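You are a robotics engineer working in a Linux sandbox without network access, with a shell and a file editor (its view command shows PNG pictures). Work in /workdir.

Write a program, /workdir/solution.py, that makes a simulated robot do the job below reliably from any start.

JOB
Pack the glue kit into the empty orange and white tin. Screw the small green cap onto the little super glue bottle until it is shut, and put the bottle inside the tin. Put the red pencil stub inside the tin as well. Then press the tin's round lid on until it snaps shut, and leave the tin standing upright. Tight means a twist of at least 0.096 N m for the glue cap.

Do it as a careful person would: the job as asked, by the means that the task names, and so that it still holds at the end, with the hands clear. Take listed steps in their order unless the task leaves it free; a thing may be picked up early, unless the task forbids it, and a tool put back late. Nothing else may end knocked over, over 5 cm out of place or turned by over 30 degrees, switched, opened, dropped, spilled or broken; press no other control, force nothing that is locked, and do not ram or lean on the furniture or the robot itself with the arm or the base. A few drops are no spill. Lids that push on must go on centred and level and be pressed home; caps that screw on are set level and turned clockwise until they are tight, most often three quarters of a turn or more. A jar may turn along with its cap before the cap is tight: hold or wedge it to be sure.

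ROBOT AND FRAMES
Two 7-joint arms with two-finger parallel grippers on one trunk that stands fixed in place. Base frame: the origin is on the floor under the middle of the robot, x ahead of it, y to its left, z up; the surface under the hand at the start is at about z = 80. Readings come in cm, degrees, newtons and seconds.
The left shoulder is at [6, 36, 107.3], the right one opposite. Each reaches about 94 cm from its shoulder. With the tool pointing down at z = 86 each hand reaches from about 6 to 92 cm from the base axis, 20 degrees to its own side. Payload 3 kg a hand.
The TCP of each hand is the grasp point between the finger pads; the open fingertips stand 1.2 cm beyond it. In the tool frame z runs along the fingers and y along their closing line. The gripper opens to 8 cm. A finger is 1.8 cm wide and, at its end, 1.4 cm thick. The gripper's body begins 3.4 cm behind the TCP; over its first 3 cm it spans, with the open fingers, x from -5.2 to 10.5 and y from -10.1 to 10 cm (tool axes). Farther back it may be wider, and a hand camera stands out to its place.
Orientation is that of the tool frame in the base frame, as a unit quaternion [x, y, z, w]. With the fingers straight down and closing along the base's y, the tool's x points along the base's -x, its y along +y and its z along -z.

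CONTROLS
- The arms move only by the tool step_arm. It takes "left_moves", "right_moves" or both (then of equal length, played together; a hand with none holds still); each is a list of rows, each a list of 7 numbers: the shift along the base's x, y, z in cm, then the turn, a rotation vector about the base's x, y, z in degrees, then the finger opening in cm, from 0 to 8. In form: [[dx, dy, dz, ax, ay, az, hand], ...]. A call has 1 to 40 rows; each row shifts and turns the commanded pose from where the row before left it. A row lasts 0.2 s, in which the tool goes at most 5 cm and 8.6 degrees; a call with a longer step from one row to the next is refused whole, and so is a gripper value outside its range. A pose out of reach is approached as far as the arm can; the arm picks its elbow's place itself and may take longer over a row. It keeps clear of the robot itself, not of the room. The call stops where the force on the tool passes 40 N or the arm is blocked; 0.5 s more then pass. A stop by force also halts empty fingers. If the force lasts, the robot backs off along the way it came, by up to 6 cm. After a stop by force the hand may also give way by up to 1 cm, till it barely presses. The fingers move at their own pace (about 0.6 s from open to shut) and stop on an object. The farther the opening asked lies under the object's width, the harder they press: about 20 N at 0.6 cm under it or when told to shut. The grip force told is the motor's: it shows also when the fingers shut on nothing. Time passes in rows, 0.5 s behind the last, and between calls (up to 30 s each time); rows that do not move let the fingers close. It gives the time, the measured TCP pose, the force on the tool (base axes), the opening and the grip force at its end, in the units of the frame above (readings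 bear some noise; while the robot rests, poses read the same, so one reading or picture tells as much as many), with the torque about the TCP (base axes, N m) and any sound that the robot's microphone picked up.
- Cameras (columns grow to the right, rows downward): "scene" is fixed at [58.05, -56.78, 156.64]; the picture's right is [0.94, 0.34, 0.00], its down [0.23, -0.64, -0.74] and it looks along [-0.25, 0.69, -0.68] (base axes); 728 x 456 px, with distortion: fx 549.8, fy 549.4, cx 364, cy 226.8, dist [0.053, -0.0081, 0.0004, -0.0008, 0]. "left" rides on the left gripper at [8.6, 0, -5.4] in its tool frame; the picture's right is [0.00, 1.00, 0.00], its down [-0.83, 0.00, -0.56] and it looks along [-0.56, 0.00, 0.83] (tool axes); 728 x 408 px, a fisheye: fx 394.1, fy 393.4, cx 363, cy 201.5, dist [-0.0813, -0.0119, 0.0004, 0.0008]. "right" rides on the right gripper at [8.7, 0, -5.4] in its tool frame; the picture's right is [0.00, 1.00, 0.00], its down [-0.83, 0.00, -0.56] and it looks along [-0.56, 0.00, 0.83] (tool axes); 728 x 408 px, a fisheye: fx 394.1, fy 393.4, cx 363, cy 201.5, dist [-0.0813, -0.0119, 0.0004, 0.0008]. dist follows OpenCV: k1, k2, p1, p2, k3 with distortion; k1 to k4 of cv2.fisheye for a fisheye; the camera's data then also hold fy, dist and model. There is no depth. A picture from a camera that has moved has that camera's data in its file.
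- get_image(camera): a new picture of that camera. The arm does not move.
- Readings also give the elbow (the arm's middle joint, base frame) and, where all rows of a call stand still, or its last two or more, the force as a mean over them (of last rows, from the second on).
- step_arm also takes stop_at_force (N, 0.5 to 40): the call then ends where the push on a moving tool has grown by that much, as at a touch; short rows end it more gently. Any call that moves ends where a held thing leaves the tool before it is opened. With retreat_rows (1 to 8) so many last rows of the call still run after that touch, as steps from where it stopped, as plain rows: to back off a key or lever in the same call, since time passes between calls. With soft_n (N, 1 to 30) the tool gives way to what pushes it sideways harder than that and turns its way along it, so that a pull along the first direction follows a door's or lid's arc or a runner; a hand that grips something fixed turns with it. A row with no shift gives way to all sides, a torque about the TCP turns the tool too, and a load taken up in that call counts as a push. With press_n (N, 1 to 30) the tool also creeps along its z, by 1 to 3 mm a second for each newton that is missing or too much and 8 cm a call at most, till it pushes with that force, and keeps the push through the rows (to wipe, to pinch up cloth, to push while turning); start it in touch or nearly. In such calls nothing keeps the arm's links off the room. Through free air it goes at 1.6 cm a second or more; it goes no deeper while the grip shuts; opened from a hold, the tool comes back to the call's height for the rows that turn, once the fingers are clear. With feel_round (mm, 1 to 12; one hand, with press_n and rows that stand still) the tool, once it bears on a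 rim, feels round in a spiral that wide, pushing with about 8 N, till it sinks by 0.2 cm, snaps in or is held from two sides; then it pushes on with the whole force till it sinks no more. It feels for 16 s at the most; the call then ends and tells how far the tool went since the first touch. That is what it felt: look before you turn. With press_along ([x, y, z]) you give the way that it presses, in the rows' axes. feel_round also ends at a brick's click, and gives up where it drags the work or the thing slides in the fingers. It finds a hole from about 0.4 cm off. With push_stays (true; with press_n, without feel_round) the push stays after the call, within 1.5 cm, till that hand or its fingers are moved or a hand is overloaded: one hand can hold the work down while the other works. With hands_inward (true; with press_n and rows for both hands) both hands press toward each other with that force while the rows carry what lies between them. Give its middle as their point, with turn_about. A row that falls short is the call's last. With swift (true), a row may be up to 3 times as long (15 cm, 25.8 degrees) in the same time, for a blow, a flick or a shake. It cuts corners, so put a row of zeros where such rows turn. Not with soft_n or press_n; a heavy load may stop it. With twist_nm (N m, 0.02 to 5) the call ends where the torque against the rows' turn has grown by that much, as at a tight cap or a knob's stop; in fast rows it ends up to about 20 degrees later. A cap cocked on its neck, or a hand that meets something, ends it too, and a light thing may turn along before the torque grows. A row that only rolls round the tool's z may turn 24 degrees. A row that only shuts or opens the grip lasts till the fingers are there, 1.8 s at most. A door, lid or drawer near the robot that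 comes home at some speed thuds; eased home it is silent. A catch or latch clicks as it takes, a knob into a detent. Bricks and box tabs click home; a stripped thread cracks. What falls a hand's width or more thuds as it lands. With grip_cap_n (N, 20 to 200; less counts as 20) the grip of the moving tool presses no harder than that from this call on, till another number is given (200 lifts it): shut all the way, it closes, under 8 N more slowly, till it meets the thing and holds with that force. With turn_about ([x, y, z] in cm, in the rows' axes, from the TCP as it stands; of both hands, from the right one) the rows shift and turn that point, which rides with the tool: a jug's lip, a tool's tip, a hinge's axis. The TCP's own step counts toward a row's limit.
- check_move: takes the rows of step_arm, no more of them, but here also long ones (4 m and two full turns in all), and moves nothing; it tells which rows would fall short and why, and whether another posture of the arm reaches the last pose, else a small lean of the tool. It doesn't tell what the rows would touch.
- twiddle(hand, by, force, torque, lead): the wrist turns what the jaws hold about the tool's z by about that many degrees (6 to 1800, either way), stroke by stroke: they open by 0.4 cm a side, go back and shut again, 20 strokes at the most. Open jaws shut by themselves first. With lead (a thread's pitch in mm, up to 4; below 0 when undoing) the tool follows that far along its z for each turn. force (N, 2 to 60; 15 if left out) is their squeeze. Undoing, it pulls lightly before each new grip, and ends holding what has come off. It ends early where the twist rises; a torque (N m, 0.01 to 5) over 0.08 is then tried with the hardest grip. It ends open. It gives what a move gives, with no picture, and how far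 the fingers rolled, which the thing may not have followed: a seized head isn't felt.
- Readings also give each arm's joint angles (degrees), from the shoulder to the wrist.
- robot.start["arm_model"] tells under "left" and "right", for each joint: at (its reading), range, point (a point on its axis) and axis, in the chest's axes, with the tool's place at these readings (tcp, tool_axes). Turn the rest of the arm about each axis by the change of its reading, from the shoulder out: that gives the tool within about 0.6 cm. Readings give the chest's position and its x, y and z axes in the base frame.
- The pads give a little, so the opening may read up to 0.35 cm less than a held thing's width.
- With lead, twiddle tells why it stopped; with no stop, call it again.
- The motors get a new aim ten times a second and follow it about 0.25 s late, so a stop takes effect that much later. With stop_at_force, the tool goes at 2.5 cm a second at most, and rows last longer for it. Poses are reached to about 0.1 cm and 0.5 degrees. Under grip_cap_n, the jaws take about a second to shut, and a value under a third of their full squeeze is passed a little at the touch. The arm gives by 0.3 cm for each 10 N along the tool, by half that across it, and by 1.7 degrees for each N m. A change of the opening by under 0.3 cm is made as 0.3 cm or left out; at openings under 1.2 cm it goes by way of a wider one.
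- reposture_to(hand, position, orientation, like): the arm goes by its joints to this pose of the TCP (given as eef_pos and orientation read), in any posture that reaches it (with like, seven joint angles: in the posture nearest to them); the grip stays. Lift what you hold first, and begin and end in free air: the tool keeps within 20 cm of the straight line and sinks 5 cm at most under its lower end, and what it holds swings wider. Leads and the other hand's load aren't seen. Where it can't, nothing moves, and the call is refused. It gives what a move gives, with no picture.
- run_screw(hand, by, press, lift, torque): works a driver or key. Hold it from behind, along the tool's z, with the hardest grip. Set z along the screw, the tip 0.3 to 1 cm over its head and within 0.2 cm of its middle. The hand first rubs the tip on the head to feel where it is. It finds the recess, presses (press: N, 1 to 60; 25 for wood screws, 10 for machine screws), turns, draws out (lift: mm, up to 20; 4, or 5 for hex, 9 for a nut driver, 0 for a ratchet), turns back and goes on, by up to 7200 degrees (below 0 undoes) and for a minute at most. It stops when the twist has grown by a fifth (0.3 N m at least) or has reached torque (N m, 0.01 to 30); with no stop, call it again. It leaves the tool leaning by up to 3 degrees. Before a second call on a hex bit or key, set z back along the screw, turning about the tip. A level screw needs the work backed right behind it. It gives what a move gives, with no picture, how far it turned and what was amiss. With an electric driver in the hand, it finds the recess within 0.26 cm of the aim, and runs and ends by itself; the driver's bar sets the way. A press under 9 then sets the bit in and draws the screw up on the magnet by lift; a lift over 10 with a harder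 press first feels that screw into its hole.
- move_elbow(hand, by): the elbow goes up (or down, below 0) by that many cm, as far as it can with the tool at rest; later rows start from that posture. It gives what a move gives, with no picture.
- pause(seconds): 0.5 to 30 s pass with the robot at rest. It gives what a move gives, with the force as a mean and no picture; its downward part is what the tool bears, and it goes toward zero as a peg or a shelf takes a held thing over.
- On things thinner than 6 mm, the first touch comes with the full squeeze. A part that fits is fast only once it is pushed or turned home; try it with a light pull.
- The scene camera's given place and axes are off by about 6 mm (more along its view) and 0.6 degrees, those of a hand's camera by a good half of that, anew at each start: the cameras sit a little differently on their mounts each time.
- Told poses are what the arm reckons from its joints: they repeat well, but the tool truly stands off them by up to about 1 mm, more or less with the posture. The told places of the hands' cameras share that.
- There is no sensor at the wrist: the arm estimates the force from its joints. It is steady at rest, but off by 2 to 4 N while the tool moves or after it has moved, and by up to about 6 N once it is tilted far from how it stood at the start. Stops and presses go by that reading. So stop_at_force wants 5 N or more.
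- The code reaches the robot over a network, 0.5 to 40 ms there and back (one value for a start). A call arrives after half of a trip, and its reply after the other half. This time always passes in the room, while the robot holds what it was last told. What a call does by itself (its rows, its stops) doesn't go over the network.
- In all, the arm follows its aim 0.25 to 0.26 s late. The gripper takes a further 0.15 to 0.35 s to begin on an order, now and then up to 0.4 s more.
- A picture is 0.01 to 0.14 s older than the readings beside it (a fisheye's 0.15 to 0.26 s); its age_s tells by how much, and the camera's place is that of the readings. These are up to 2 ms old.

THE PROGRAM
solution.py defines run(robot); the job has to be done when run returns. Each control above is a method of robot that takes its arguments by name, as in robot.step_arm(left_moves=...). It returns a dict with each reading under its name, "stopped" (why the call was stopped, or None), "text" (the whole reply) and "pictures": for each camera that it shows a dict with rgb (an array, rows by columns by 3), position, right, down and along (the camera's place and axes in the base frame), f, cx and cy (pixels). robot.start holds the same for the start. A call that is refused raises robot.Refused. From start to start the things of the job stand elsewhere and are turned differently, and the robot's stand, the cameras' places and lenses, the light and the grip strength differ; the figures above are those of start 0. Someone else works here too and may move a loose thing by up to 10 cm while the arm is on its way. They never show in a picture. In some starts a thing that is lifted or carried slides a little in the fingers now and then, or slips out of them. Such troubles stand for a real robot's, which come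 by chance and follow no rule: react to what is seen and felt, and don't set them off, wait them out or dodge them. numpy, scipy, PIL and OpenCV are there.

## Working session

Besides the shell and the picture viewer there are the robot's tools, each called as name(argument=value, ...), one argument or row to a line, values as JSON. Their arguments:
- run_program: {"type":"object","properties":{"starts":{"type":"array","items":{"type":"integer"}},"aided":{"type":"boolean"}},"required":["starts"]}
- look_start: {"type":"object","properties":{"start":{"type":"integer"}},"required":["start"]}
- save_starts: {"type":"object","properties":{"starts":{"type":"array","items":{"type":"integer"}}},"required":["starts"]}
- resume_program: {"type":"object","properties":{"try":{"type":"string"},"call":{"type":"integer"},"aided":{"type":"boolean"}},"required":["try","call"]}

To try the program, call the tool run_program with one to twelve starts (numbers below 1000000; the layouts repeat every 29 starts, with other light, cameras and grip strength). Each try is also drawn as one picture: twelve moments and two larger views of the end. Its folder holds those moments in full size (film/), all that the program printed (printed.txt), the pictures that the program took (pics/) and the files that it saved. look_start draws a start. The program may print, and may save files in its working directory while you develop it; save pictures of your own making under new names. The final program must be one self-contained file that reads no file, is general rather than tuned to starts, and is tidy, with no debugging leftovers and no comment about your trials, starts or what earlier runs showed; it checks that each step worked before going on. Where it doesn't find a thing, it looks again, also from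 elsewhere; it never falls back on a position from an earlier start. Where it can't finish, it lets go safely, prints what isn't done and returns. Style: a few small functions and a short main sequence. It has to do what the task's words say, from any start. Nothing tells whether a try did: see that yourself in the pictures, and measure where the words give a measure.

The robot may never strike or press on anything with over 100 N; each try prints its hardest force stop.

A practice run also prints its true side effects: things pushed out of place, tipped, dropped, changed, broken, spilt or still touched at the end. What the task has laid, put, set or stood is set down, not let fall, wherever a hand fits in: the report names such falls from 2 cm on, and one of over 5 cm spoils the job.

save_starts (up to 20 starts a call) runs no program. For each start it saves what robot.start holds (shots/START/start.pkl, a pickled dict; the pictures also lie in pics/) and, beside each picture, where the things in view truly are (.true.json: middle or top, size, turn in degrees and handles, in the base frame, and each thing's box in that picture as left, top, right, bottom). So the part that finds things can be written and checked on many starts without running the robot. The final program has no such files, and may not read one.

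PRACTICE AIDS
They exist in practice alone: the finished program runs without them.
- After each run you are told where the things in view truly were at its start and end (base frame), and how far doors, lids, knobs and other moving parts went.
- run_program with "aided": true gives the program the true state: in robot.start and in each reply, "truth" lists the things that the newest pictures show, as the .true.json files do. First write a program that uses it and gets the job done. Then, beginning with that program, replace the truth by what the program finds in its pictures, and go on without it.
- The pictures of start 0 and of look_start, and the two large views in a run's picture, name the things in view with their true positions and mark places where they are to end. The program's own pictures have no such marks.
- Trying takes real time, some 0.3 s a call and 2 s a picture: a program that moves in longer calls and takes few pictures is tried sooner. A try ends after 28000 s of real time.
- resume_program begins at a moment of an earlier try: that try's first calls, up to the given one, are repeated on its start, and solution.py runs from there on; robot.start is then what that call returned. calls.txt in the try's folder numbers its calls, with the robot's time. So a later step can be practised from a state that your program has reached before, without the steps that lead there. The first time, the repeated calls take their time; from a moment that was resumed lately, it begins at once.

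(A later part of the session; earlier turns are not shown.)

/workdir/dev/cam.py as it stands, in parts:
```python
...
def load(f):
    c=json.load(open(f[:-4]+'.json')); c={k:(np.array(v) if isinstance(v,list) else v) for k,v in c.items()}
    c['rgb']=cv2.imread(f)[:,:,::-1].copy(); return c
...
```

```bash
cd /workdir; for R in $(ls -d runs/* | tail -3); do echo == $R; ls $R | tr '\n' ' '; cat $R/log.txt | cut -c1-200; done
```

```text
== runs/015_start0
calls.txt film film.png log.txt pics printed.txt shots.pkl solution.py 16.30 tin moved tin [37.8, -0.5, 85.8] yaw 121.00 tilt 0 [80.0, 91.7]
cap grip 1.58 19.80
41.90 lifted [52.01 30.02 97.95] w 1.58 cap [52.0, 30.0, 96.6] yaw -90.00 tilt 0 [95.2, 98.0]
45.00 carried [59.01 43.9  92.6 ] w 1.58 cap [59.0, 43.9, 91.2] yaw -145.00 tilt 0 [89.8, 92.6]
47.90 turned [58.99 43.85 91.56] w 1.58 cap [59.0, 43.9, 90.2] yaw -55.00 tilt 0 [88.8, 91.6]
touch [59.0, 43.9, 88.29]
56.90  cap [59.0, 43.9, 87.0] yaw -55.00 tilt 0 [85.5, 88.4]
stroke [59.09, 43.87, 88.12]
62.80  cap [59.1, 43.9, 86.8] yaw 35.00 tilt 0 [85.4, 88.2]
62.80  bottle [59.1, 43.9, 83.9] yaw 31.00 tilt 0 [80.0, 87.8]
stroke [59.24, 43.89, 88.02]
73.60  cap [59.2, 43.9, 86.8] yaw -144.00 tilt 0 [85.4, 88.2]
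73.60  bottle [59.2, 43.9, 83.9] yaw -66.00 tilt 0 [80.0, 87.8]
75.20 lifted [ 59.08  43.9  100.69] w 1.6 bottle [59.1, 44.0, 96.5] yaw -66.00 tilt 1 [92.6, 100.5]
79.00 V [ 58.08  17.89 101.98] w 1.6 bottle [58.1, 15.0, 99.0] yaw -69.00 tilt 45 [95.1, 102.9]
body grip 2.47
twist True 2.35
twist True 7.76
rel 262.00 
88.70 TROUBLE the robot refused step_arm: row 1 steps farther than a row can; nothing moved  [58.01, 17.92, 101.93] 1.60 [57.92, 5.38, 106.34] 7.04
96.80 end cap [49.5, 22.0, 115.8] yaw -63.00 tilt 22 [114.1, 117.6]
96.80 end bottle [48.4, 21.9, 113.2] yaw 27.00 tilt 22 [108.9, 117.4]
96.80 end tin [37.8, -0.5, 85.8] yaw 121.00 tilt 0 [80.0, 91.7]
96.80 end lid [48.0, -18.0, 80.2] yaw -90.00 tilt 0 [80.0, 80.3]
96.80 end pencil [48.5, 16.2, 80.4] yaw -35.00 tilt 0 [80.0, 80.8]
== runs/015_start1
calls.txt film film.png log.txt pics printed.txt shots.pkl solution.py 13.20 tin moved tin [57.8, 13.0, 85.8] yaw 95.00 tilt 0 [80.0, 91.7]
cap grip 1.56 37.10
31.20 lifted [52.03 25.12 97.95] w 1.56 cap [52.1, 25.1, 96.6] yaw -90.00 tilt 1 [95.1, 98.0]
33.70 carried [40.55 17.02 92.45] w 1.56 cap [40.6, 17.0, 90.8] yaw -55.00 tilt 0 [89.4, 92.2]
36.70 turned [40.53 17.02 91.62] w 1.56 cap [40.6, 17.2, 90.0] yaw 36.00 tilt 0 [88.6, 91.4]
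touch [40.55, 16.91, 88.84]
44.50  cap [40.6, 17.1, 87.2] yaw 35.00 tilt 0 [85.8, 88.6]
stroke [40.59, 16.93, 88.82]
50.40  cap [40.5, 17.1, 87.2] yaw 125.00 tilt 0 [85.8, 88.6]
50.40  bottle [40.5, 16.8, 83.9] yaw 92.00 tilt 0 [80.0, 87.8]
stroke [40.71, 16.89, 88.66]
61.30  cap [40.7, 17.0, 86.9] yaw -58.00 tilt 3 [85.4, 88.4]
61.30  bottle [40.6, 16.9, 83.9] yaw 39.00 tilt 3 [79.9, 87.9]
62.90 lifted [ 40.59  16.86 100.74] w 1.54 bottle [40.5, 16.9, 96.0] yaw 39.00 tilt 3 [92.0, 100.0]
66.00 V [ 44.99  17.03 102.1 ] w 1.54 bottle [45.1, 13.8, 98.8] yaw 58.00 tilt 48 [94.9, 102.6]
body grip 2.42
twist False 39.86
twist False 40.08
twist False 40.04
twist False 39.83
twist False 23.15
rel 95.00 
105.90 after [ 44.91  16.91 102.15] w 1.54 bottle [45.1, 16.8, 97.5] yaw -68.00 tilt 6 [93.5, 101.6]
107.80 over tin [ 57.77  13.08 102.  ] w 1.54 bottle [58.0, 13.0, 97.4] yaw -68.00 tilt 6 [93.3, 101.4]
down True [58.53, 12.15, 88.97]
114.70 in tin bottle [58.9, 12.2, 84.3] yaw -68.00 tilt 0 [80.4, 88.2]
pencil grip 0.64
129.00 lifted [31.98 -6.71 98.04] w 0.64 pencil [32.0, -6.7, 97.1] yaw 90.00 tilt 1 [96.7, 97.5]
131.20 over tin [57.8  13.   97.98] w 0.64 pencil [57.8, 13.0, 96.9] yaw 45.00 tilt 0 [96.5, 97.4]
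135.90 TROUBLE a move ended early: None  [40.02, 48.02, 113.97] 2.24 [58.99, 14.79, 102.26] 1.64
== runs/015_start2
calls.txt film film.png log.txt pics printed.txt shots.pkl solution.py 15.70 tin moved tin [58.1, 7.0, 85.8] yaw 0.00 tilt 0 [80.0, 91.7]
cap grip 1.54 33.00
29.80 lifted [57.02 20.03 97.99] w 1.54 cap [57.0, 20.0, 96.6] yaw -90.00 tilt 0 [95.2, 98.0]
33.40 carried [69.61 33.4  92.47] w 1.54 cap [69.7, 33.4, 91.1] yaw -7.00 tilt 0 [89.7, 92.5]
36.40 turned [69.56 33.37 91.67] w 1.54 cap [69.6, 33.4, 90.3] yaw 83.00 tilt 0 [88.9, 91.7]
touch [69.63, 33.33, 88.35]
44.70  cap [69.7, 33.4, 86.9] yaw 83.00 tilt 0 [85.5, 88.4]
stroke [69.68, 33.34, 88.21]
50.60  cap [69.7, 33.3, 86.8] yaw 173.00 tilt 0 [85.4, 88.2]
50.60  bottle [69.7, 33.3, 83.9] yaw -123.00 tilt 0 [80.0, 87.8]
stroke [69.87, 33.29, 88.19]
61.40  cap [69.9, 33.3, 86.8] yaw -7.00 tilt 1 [85.3, 88.2]
61.40  bottle [69.9, 33.2, 83.9] yaw 129.00 tilt 1 [80.0, 87.8]
62.90 lifted [ 69.76  33.31 100.57] w 1.56 bottle [69.8, 33.3, 96.3] yaw 129.00 tilt 0 [92.3, 100.2]
66.80 V [ 57.99  17.92 101.94] w 1.56 bottle [58.0, 14.8, 99.0] yaw 142.00 tilt 46 [95.0, 103.0]
body grip 2.43
twist True 7.80
twist True 9.42
twist True 5.93
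rel 198.00 
78.50 TROUBLE the robot refused step_arm: row 1 steps farther than a row can; nothing moved  [57.98, 17.89, 101.91] 1.56 [58.02, 5.4, 106.3] 6.96
```

```bash
cd /workdir && ls && cat src/a_head.py && cat src/b_arms.py
```

```text
dev
lay.py
log.txt
pics
runs
shots
solution.py
src
start0
"""Packs the glue kit: caps the glue, stows it and the pencil in the tin, and shuts the tin.

Units are cm, degrees, newtons. A hand's pose is (place, yaw, tilt): at yaw 0 its camera looks
along +x, and a positive tilt swings the fingers that way.
"""
import cv2
import numpy as np
from scipy.optimize import least_squares
from scipy.spatial.transform import Rotation

TABLE = 80.0
FINGER = 1.2            # the fingertips stand this far beyond the TCP
TRAVEL = 97.0           # an empty hand at this height clears everything on the bench
TIN_TOP, TIN_R = TABLE + 11.7, 5.3
LID_H, LID_R = 0.35, 5.25
CAP_H, CAP_R = 2.8, 0.8
CAP_SHUT = 5.35         # height of the shut cap's lower edge over the bottle's foot
BOTTLE_R = 1.3
TIGHT = 0.15            # N m that the cap must bear; the job asks for 0.096
HANDS = ("left", "right")
SIDE = {"left": 1, "right": -1}
OTHER = {"left": "right", "right": "left"}
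UP = np.array([0.0, 0.0, 1.0])


class Trouble(Exception):
    """A step did not work out and has to be begun again."""


def at(xy, z):
    return np.array([xy[0], xy[1], z], float)


def heading(yaw):
    return np.array([np.cos(np.radians(yaw)), np.sin(np.radians(yaw))])


def bearing(v):
    return float(np.degrees(np.arctan2(v[1], v[0])))


def near_turn(angle, to):
    """The angle, plus whole turns, that lies nearest to `to`."""
    return to + (angle - to + 180) % 360 - 180


def dist(a, b):
    return float(np.hypot(a[0] - b[0], a[1] - b[1]))


def attitude(yaw, tilt=0.0, roll=0.0):
    return Rotation.from_euler("ZYZ", [yaw, 180 - tilt, roll], degrees=True)


# ---------------------------------------------------------------- the arms

class Arms:
    """The robot's controls, in terms of poses to go to."""

    def __init__(self, robot):
        self.robot = robot
        self.state = robot.start
        self.opening = {hand: 8.0 for hand in HANDS}
        self.shoulder = {hand: np.array(robot.start["arm_model"][hand]["point"][0][:2]) for hand in HANDS}
        self.sounds = ""

    def call(self, control, **args):
        try:
            reply = getattr(self.robot, control)(**args)
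        except self.robot.Refused as why:
            raise Trouble(f"the robot refused {control}: {why}")
        self.state = {**self.state, **reply}
        self.sounds += " ".join(line for line in reply["text"].splitlines() if line.startswith("heard"))
        return reply

    def place(self, hand):
        return np.array(self.state[hand + "_eef_pos"])

    def rotation(self, hand):
        return Rotation.from_quat(self.state[hand + "_orientation"])

    def width(self, hand):
        return self.state[hand + "_grip_width"]

    def outward(self, hand, xy):
        return bearing(np.subtract(xy[:2], self.shoulder[hand]))

    def angles(self, hand):
        """The hand's yaw, counted on through whole turns as its last joint does, and its tilt."""
        _, side, along = self.rotation(hand).as_matrix().T
        yaw = bearing(side) - 90
        tilt = np.degrees(np.arctan2(along[:2] @ heading(yaw), -along[2]))
        by_joint = self.outward(hand, self.place(hand)) + SIDE[hand] * self.state[hand + "_joint angles"][6]
        return near_turn(yaw, by_joint), float(tilt)

    def wrist_yaw(self, hand, xy, yaw):
        """That yaw within the wrist's range at this place, or None."""
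        middle = self.outward(hand, xy) - SIDE[hand] * 45
        yaw = near_turn(yaw, middle)
        return yaw if abs(yaw - middle) <= 145 else None

    def reaches(self, hand, xy, margin=0.0):
        return 29 + margin < dist(xy, self.shoulder[hand]) < 77 - margin

    def rows(self, hand, place, yaw, tilt, count):
        yaw0, tilt0 = self.angles(hand)
        shift, last, rows = (place - self.place(hand)) / count, self.rotation(hand), []
        for share in np.arange(1, count + 1) / count:
            now = attitude(yaw0 + share * (yaw - yaw0), tilt0 + share * (tilt - tilt0))
            rows.append([*shift, *(now * last.inv()).as_rotvec(degrees=True), self.opening[hand]])
            last = now
        return rows

    def play(self, rows, **options):
        """Runs rows for one or both hands; tells whether a stop ended them."""
        for first in range(0, len(next(iter(rows.values()))), 40):
            moves = {hand + "_moves": np.round(part[first:first + 40], 4).tolist() for hand, part in rows.items()}
            if self.call("step_arm", **moves, **options)["stopped"]:
                return True
        return False

    def move_all(self, goals, speed=4.5, **options):
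        """Takes each hand in a straight line to its (place, yaw, tilt); None keeps a value."""
        count, full = 1, {}
        for hand, goal in goals.items():
            now = (self.place(hand), *self.angles(hand))
            full[hand] = place, yaw, tilt = [old if new is None else new for old, new in zip(now, goal)]
            way, turn = np.linalg.norm(place - now[0]), np.hypot(yaw - now[1], tilt - now[2])
            count = max(count, int(np.ceil(way / speed)), int(np.ceil(turn / 7.8)))
        stopped = self.play({hand: self.rows(hand, *goal, count) for hand, goal in full.items()}, **options)
        if not options and (stopped or any(np.linalg.norm(self.place(h) - g[0]) > 1.5 for h, g in full.items())):
            raise Trouble(f"a move ended early: {self.state['stopped']}")
        return stopped

    def move(self, hand, place=None, yaw=None, tilt=None, speed=4.5, **options):
        return self.move_all({hand: (place, yaw, tilt)}, speed, **options)

    def settle(self, hand, place, yaw, within=0.04):
        """Takes out what is left of a move's error, with the hand upright."""
        for _ in range(4):
            if np.linalg.norm(self.place(hand) - place) < within:
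                return
            self.move(hand, place, yaw, 0.0, speed=1.0)

    def rise(self, hand, z, speed=4.5):
        if self.place(hand)[2] < z - 0.3:
            self.move(hand, at(self.place(hand), z), speed=speed)

    def travel(self, hand, place, yaw, tilt=0.0, over=TRAVEL):
        """Up, across at a safe height, and down."""
        self.rise(hand, over)
        self.move(hand, at(place, max(place[2], over)), yaw, tilt)
        if place[2] < over:
            self.move(hand, place, yaw, tilt)

    def touch(self, hand, lowest):
        """Sinks till the hand or its load meets something; tells whether it did."""
        return self.move(hand, at(self.place(hand), lowest), speed=0.15, stop_at_force=5)

    def grip(self, hand, opening):
        self.opening[hand] = opening
        self.play({hand: [[0, 0, 0, 0, 0, 0, opening]]})
        return self.width(hand)

    def holds(self, hand, width):
        return abs(self.width(hand) - width) < 0.3 and self.state[hand + "_grip_force"] > 5

    def roll(self, hand, angle, rate=20.0, **options):
        """Turns the hand about its own axis, clockwise as seen from the wrist."""
        count = int(np.ceil(abs(angle) / rate))
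        turn = self.rotation(hand).apply(UP) * angle / count
        return self.play({hand: [[0, 0, 0, *turn, self.opening[hand]]] * count}, **options)

    def park(self, hand):
        spot = np.array([40.0, SIDE[hand] * 48, 114.0])
        if np.linalg.norm(self.place(hand) - spot) > 1:
            self.rise(hand, TRAVEL + 5)
            self.move(hand, spot, 0.0, 0.0)
```

```bash
cd /workdir && cat dev/p1.py && cat dev/cam.py dev/mont.py dev/last.sh && ls runs
```

```text
import pickle, os
_log=open('log.txt','w')
def log(*a):
    _log.write(' '.join(str(np.round(x,2).tolist()) if isinstance(x,np.ndarray) else (f'{x:.2f}' if isinstance(x,float) else str(x)) for x in a)+'\n'); _log.flush()
N={'cap':'glue cap','bottle':'super glue bottle','tin':'wood varnish tin','lid':'lid','pencil':'pencil stub'}
TR={}; SH=[]
def shoot(a,cam,tag):
    rep=a.call('get_image',camera=cam); tr={t['name']:t for t in rep.get('truth',[])}; TR.update(tr)
    p=dict(rep['pictures'][cam]); p['tag']=tag; p['truth']={k:TR.get(v) for k,v in N.items()}; p['seen']=[k for k,v in N.items() if v in tr]; p['cam']=cam
    if cam!='scene': p['tcp']=a.place(cam); p['quat']=a.state[cam+'_orientation']; p['width']=a.width(cam)
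    SH.append(p); return p
def T(n): return np.array(TR[N[n]]['centre'])
def tr(a,n,tag=''):
    t=TR[N[n]]; log(a.state['t'],tag,n,t['centre'],'yaw',t['yaw'],'tilt',t['tilt'],t['foot_top_z'])
def look(a,h,n,z,yaw,over=TRAVEL):
    for i in range(4):
        p=T(n)
        if dist(a.place(h),p)>3: a.travel(h,at(p,z),yaw,over=over)
        else: a.move(h,at(p,z),yaw,0.0)
        shoot(a,h,n)
        if dist(T(n),p)<0.3: return T(n)
        log(a.state['t'],'MOVED',n,p,T(n),'tcp',a.place(h))
def yaw_away(a,h,p,q):
    y=bearing(q-p)
    r=a.wrist_yaw(h,p,y)
    if r is None: r=a.wrist_yaw(h,p,y+36) or a.wrist_yaw(h,p,y-36)
    return r
def move_tin(a,to):
    t=T('tin'); h='left' if dist(t,a.shoulder['left'])<dist(t,a.shoulder['right']) else 'right'; a.park(OTHER[h])
    a.opening[h]=4; t=look(a,h,'tin',99,0.0); off=np.array([0,SIDE[h]*5.0,0])
    a.move(h,at(t+off,95)); a.move(h,at(t+off,91.4),speed=1.5); a.grip(h,0); a.move(h,at(t+off,92.1),speed=0.5)
    a.move(h,at(to+off[:2],92.1),speed=1.2); a.move(h,at(to+off[:2],91.4),speed=0.3); a.grip(h,4); a.rise(h,99); shoot(a,h,'tin'); tr(a,'tin','tin moved')
def make_room(a):
    t=T('tin')[:2]; block=np.array(TR['sanding block']['centre'])
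    def ok(p):
        return dist(p,T('bottle'))>17.5 and dist(p,T('pencil'))>16.5 and dist(p,T('lid'))>20 and dist(p,T('cap'))>12 and dist(p,block)>12.5 and 37<p[0]<66 and all(a.reaches(h,p+[0,SIDE[h]*8]) for h in HANDS)
    C=sorted([t+np.array([dx,dy]) for dx in range(-20,21) for dy in range(-20,21)],key=lambda p:dist(p,t))
    for p in C:
        if ok(p) and all(dist(t+s*(p-t),T(n))>7.5 for s in np.linspace(0,1,10) for n in ('bottle','cap')):
            if dist(p,t)>0: move_tin(a,p)
            return
def job(a):
    for c in ('scene','left','right'): pass
    a.move_all({h:(np.array([50,SIDE[h]*22,117.0]),0.0,-22.0) for h in HANDS})
    for c in ('scene','left','right'): shoot(a,c,'survey')
    make_room(a)
    h='left'; o='right'; a.park(o); a.opening[h]=4
    near=min(('bottle','tin'),key=lambda n:dist(T(n),T('cap'))-(5 if n=='tin' else 0))
    yaw=yaw_away(a,h,T('cap'),T(near)) if dist(T(near),T('cap'))<17 else 0.0
    for dy in (0,-90,-180): look(a,h,'cap',97,a.outward(h,T('cap'))+45+dy)
    look(a,h,'cap',92,yaw); p=look(a,h,'cap',86,yaw)
    a.move(h,at(p,82.8),speed=1); a.settle(h,at(p,82.8),yaw); log('cap grip',a.grip(h,0),a.state[h+'_grip_force']); shoot(a,h,'cap held')
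    a.rise(h,98); shoot(a,h,'cap held'); tr(a,'cap',f'lifted {a.place(h)} w {a.width(h)}')
    y0=a.outward(h,T('bottle'))
    look(a,h,'bottle',92.5,y0,over=98); tr(a,'cap',f'carried {a.place(h)} w {a.width(h)}')
    p=look(a,h,'bottle',91.6,y0+90,over=98); tr(a,'cap',f'turned {a.place(h)} w {a.width(h)}')
    if not a.holds(h,1.6): raise Trouble('cap lost')
    a.settle(h,at(p,91.6),y0+90); a.move(h,at(p,89.0),speed=0.8); a.settle(h,at(p,89.0),y0+90)
    a.touch(h,87.8); log('touch',a.place(h)); shoot(a,h,'cap on'); tr(a,'cap')
    a.roll(h,270,10,press_n=6); log('stroke',a.place(h)); shoot(a,h,'cap on'); tr(a,'cap'); tr(a,'bottle'); q=a.place(h)
    a.grip(h,3.5); a.roll(h,-270); a.move(h,q,speed=0.5); a.grip(h,0); a.roll(h,180,10,press_n=6); log('stroke',a.place(h)); shoot(a,h,'cap on'); tr(a,'cap'); tr(a,'bottle')
    a.rise(h,101,speed=3); shoot(a,h,'bottle held'); tr(a,'bottle',f'lifted {a.place(h)} w {a.width(h)}')
    S=np.array([np.clip(p[0],45,58),np.clip(p[1],-5,18),102.0]); zA=attitude(-90,45).apply(UP); zB=attitude(90,45).apply(UP); a.opening[o]=7
    a.move_all({h:(S,-90.0,45.0),o:(S+zA*5.8-zB*10,90.0,45.0)}); shoot(a,h,'V'); shoot(a,o,'V'); tr(a,'bottle',f'V {a.place(h)} w {a.width(h)}')
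    if not a.holds(h,1.6): raise Trouble('bottle lost')
    a.move(o,S+zA*5.8,speed=2); log('body grip',a.grip(o,0)); 
    for i in range(5):
        r0=a.rotation(h); st=a.roll(h,40,2,twist_nm=TIGHT); ang=np.degrees((a.rotation(h)*r0.inv()).magnitude()); log('twist',st,ang)
        if st and ang<8 and i>0: break
    shoot(a,h,'tight'); log('rel',(TR[N['cap']]['yaw']-TR[N['bottle']]['yaw'])%360,a.sounds)
    a.grip(o,7); a.move(o,S+zA*5.8-zB*12); a.move(h,S,-45.0,0.0); a.park(o); shoot(a,h,'bottle held'); tr(a,'bottle',f'after {a.place(h)} w {a.width(h)}')
    t=look(a,h,'tin',102,-45.0,over=102); tr(a,'bottle',f'over tin {a.place(h)} w {a.width(h)}')
    if not a.holds(h,1.6): raise Trouble('bottle lost')
    spot=t[:2]+heading(-45)*1.0
    a.move(h,at(spot,89.5),speed=2); log('down',a.touch(h,87.9),a.place(h)); a.grip(h,2.2); a.rise(h,100); shoot(a,h,'tin'); tr(a,'bottle','in tin')
    a.move(h,at(t[:2]+heading(-45)*4,104),tilt=-25.0); shoot(a,h,'inside'); a.move(h,tilt=0.0)
    p=T('pencil'); h='left' if p[1]>0 else 'right'; a.park(OTHER[h]); a.opening[h]=3
    yaw=min([y for y in (a.wrist_yaw(h,p,TR[N['pencil']]['yaw']+k) for k in (0,180)) if y is not None],key=abs)
    look(a,h,'pencil',93,yaw); p=look(a,h,'pencil',85,yaw); a.move(h,at(p,81.4),speed=0.8); log('pencil grip',a.grip(h,0))
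    a.rise(h,98); shoot(a,h,'pencil held'); tr(a,'pencil',f'lifted {a.place(h)} w {a.width(h)}')
    yaw=45.0; t=look(a,h,'tin',98,yaw); tr(a,'pencil',f'over tin {a.place(h)} w {a.width(h)}')
    if not a.holds(h,0.7): raise Trouble('pencil lost')
    a.move(h,at(t[:2]-heading(-45)*0.9,90.2),speed=2); a.grip(h,1.6); a.rise(h,100); a.move(h,at(t[:2]+heading(yaw)*4,104),tilt=-25.0); shoot(a,h,'inside'); tr(a,'pencil','in tin'); tr(a,'bottle'); a.move(h,tilt=0.0)
    a.park('left'); a.opening['right']=8; p=look(a,'right','lid',94,0.0)
    for y in (90.0,180.0): p=look(a,'right','lid',94,y)
    a.opening['left']=8; u=np.array([0,1.0,0]); 
    def pair(p,z,d,**kw): return a.move_all({h:(at(p,z)+SIDE[h]*u*d,0.0,0.0) for h in HANDS},**kw)
    a.move('right',at(p,100)-u*14,0.0); pair(p,100,14); pair(p,84,11.6)
    for h in HANDS: shoot(a,h,'lid between')
    if dist(T('lid'),p)>0.3: log('lid moved'); p=T('lid'); pair(p,84,11.6)
    pair(p,81.9,11.6,speed=1)
    for h in HANDS: a.touch(h,80.6); log('table',a.place(h))
    a.play({h:[[0,0,0.04,0,0,0,8]] for h in HANDS})
    a.play({h:[[0,0,0,0,0,0,8]]*10 for h in HANDS},press_n=12,hands_inward=True)
    def st(tag):
        log(tag,'w',a.width('left'),a.width('right'),'gap',dist(a.place('left'),a.place('right')),a.state['left_force'],a.state['right_force'],'mid',(a.place('left')+a.place('right'))/2)
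        for h in HANDS: shoot(a,h,'lid held')
        tr(a,'lid')
    def carry(d,sp):
        n=int(np.ceil(np.linalg.norm(d)/sp)); a.play({h:[[*(d/n),0,0,0,8]]*n for h in HANDS})
    mid=lambda:(a.place('left')+a.place('right'))/2
    carry(at(mid(),95.5)-mid(),1.5); st('lid up')
    carry(at(T('tin'),95.5)-mid(),1.5); st('lid over')
    carry(at(T('tin'),94.2)-mid(),1.0); st('lid near')
    if T('lid')[2]<90: raise Trouble('lid lost')
    carry(at(T('tin')-T('lid')+mid(),93.1)-mid(),0.25); p=mid()
    a.play({h:[[0,SIDE[h]*0.4,0,0,0,0,8]]*5 for h in HANDS}); pair(p,100,14); h='right' if p[1]<0 else 'left'; a.park(OTHER[h])
    a.opening[h]=0; p=look(a,h,'tin',100,0.0); tr(a,'lid','laid'); tr(a,'tin'); a.move(h,at(p,94),speed=2); a.touch(h,92.5); log('lid top',a.place(h))
    a.play({h:[[0,0,0,0,0,0,0]]*12},press_n=28); log('pressed',a.place(h),a.sounds); a.rise(h,100); shoot(a,h,'shut'); tr(a,'lid'); a.park(h)
def run(robot):
    a=Arms(robot); TR.update({t['name']:t for t in robot.start['truth']})
    try: job(a)
    except Trouble as e:
        log(a.state['t'],'TROUBLE',e,a.sounds,a.place('left'),a.width('left'),a.place('right'),a.width('right'))
        for h in HANDS: shoot(a,h,'trouble')
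        a.call('pause',seconds=3)
        for h in HANDS: a.rise(h,105)
        a.move_all({h:(np.array([50,SIDE[h]*22,117.0]),0.0,-22.0) for h in HANDS})
        for c in ('scene','left','right'): shoot(a,c,'survey')
        for n in N: tr(a,n,'end')
    finally:
        for p in SH: p['png']=cv2.imencode('.png',p.pop('rgb'))[1]
        pickle.dump(SH,open('shots.pkl','wb'))
import numpy as np, json, cv2
def load(f):
    c=json.load(open(f[:-4]+'.json')); c={k:(np.array(v) if isinstance(v,list) else v) for k,v in c.items()}
    c['rgb']=cv2.imread(f)[:,:,::-1].copy(); return c
def project(pic,P):
    d=np.asarray(P,float)-pic['position']; x,y,z=d@pic['right'],d@pic['down'],d@pic['along']; k=pic['dist']
    if pic['model']=='fisheye':
        r=np.hypot(x,y)+1e-9; t=np.arctan2(r,z); s=t*(1+k[0]*t**2+k[1]*t**4+k[2]*t**6+k[3]*t**8)/r; u,v=x*s,y*s
    else:
        x,y=x/z,y/z; r2=x*x+y*y; s=1+k[0]*r2+k[1]*r2**2+k[4]*r2**3
        u=x*s+2*k[2]*x*y+k[3]*(r2+2*x*x); v=y*s+k[2]*(r2+2*y*y)+2*k[3]*x*y
    return np.stack([pic['f']*u+pic['cx'],pic['fy']*v+pic['cy']],-1)
import sys
from PIL import Image, ImageDraw
def mont(files, out, cols=2, crop=None, scale=1):
    ims=[]
    for f in files:
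        im=Image.open(f).convert('RGB')
        if crop: im=im.crop(crop)
        if scale!=1: im=im.resize((int(im.width*scale),int(im.height*scale)),Image.LANCZOS)
        ImageDraw.Draw(im).text((3,3),'/'.join(f.split('/')[-3::2]),fill=(255,255,0)); ims.append(im)
    w=max(i.width for i in ims);h=max(i.height for i in ims)
    M=Image.new('RGB',(w*cols,h*((len(ims)+cols-1)//cols)))
    for i,im in enumerate(ims): M.paste(im,((i%cols)*w,(i//cols)*h))
    M.save(out)
if __name__=='__main__':
    import argparse
    a=argparse.ArgumentParser(); a.add_argument('f',nargs='+'); a.add_argument('-o',default='/tmp/m.png'); a.add_argument('-c',type=int,default=2); a.add_argument('--crop'); a.add_argument('-s',type=float,default=1)
    a=a.parse_args(); mont(a.f,a.o,a.c,tuple(map(int,a.crop.split(','))) if a.crop else None,a.s)
ls -d /workdir/runs/* | sort | tail -1
002_start0
003_start5
004_start5
005_start5
006_start5
007_start5
008_start0
009_start0
010_start0
011_start0
012_start0
013_start0
014_start0
015_start0
015_start1
015_start2
```

```bash
cd /workdir && cat > dev/sh.py <<'E'
import pickle, cv2, numpy as np, glob, sys
def shots(run):
    S=pickle.load(open(f'/workdir/runs/{run}/shots.pkl','rb'))
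    for p in S: p['rgb']=cv2.imdecode(p['png'],1)
    return S
def sheet(ims,labels=None,cols=3,s=1.0,out='/tmp/m.png'):
    ims=[cv2.resize(i,None,fx=s,fy=s,interpolation=cv2.INTER_AREA if s<1 else cv2.INTER_CUBIC) if s!=1 else i.copy() for i in ims]
    ims=[np.dstack([i]*3) if i.ndim==2 else i for i in ims]
    w=max(i.shape[1] for i in ims);h=max(i.shape[0] for i in ims)
    M=np.zeros((h*((len(ims)+cols-1)//cols),w*cols,3),np.uint8)
    for k,i in enumerate(ims):
        i=np.ascontiguousarray(i.astype(np.uint8))
        if labels: cv2.putText(i,str(labels[k]),(3,13),0,0.45,(0,0,0),3);cv2.putText(i,str(labels[k]),(3,13),0,0.45,(255,255,0),1)
        M[k//cols*h:k//cols*h+i.shape[0],k%cols*w:k%cols*w+i.shape[1]]=i
    cv2.imwrite(out,M[:,:,::-1])
if __name__=='__main__':
    S=shots(sys.argv[1]); idx=range(len(S)) if len(sys.argv)<3 or sys.argv[2]=='all' else eval(sys.argv[2])
    sheet([S[i]['rgb'] for i in idx],[f"{i} {S[i]['tag']} {S[i]['cam']}" for i in idx],int(sys.argv[3]) if len(sys.argv)>3 else 4,float(sys.argv[4]) if len(sys.argv)>4 else 0.5)
E
python3 dev/sh.py 015_start1 all 4 0.6; cat runs/015_start1/log.txt; nproc; free -g; python3 -c "import cv2,scipy,numpy;print(cv2.__version__,scipy.__version__,numpy.__version__)"; pip list 2>/dev/null | head -50
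```

```text
13.20 tin moved tin [57.8, 13.0, 85.8] yaw 95.00 tilt 0 [80.0, 91.7]
cap grip 1.56 37.10
31.20 lifted [52.03 25.12 97.95] w 1.56 cap [52.1, 25.1, 96.6] yaw -90.00 tilt 1 [95.1, 98.0]
33.70 carried [40.55 17.02 92.45] w 1.56 cap [40.6, 17.0, 90.8] yaw -55.00 tilt 0 [89.4, 92.2]
36.70 turned [40.53 17.02 91.62] w 1.56 cap [40.6, 17.2, 90.0] yaw 36.00 tilt 0 [88.6, 91.4]
touch [40.55, 16.91, 88.84]
44.50  cap [40.6, 17.1, 87.2] yaw 35.00 tilt 0 [85.8, 88.6]
stroke [40.59, 16.93, 88.82]
50.40  cap [40.5, 17.1, 87.2] yaw 125.00 tilt 0 [85.8, 88.6]
50.40  bottle [40.5, 16.8, 83.9] yaw 92.00 tilt 0 [80.0, 87.8]
stroke [40.71, 16.89, 88.66]
61.30  cap [40.7, 17.0, 86.9] yaw -58.00 tilt 3 [85.4, 88.4]
61.30  bottle [40.6, 16.9, 83.9] yaw 39.00 tilt 3 [79.9, 87.9]
62.90 lifted [ 40.59  16.86 100.74] w 1.54 bottle [40.5, 16.9, 96.0] yaw 39.00 tilt 3 [92.0, 100.0]
66.00 V [ 44.99  17.03 102.1 ] w 1.54 bottle [45.1, 13.8, 98.8] yaw 58.00 tilt 48 [94.9, 102.6]
body grip 2.42
twist False 39.86
twist False 40.08
twist False 40.04
twist False 39.83
twist False 23.15
rel 95.00 
105.90 after [ 44.91  16.91 102.15] w 1.54 bottle [45.1, 16.8, 97.5] yaw -68.00 tilt 6 [93.5, 101.6]
107.80 over tin [ 57.77  13.08 102.  ] w 1.54 bottle [58.0, 13.0, 97.4] yaw -68.00 tilt 6 [93.3, 101.4]
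down True [58.53, 12.15, 88.97]
114.70 in tin bottle [58.9, 12.2, 84.3] yaw -68.00 tilt 0 [80.4, 88.2]
pencil grip 0.64
129.00 lifted [31.98 -6.71 98.04] w 0.64 pencil [32.0, -6.7, 97.1] yaw 90.00 tilt 1 [96.7, 97.5]
131.20 over tin [57.8  13.   97.98] w 0.64 pencil [57.8, 13.0, 96.9] yaw 45.00 tilt 0 [96.5, 97.4]
135.90 TROUBLE a move ended early: None  [40.02, 48.02, 113.97] 2.24 [58.99, 14.79, 102.26] 1.64
2
               total        used        free      shared  buff/cache   available
Mem:               3           0           3           0           0           3
Swap:              0           0           0
4.12.0 1.16.1 2.3.5
```

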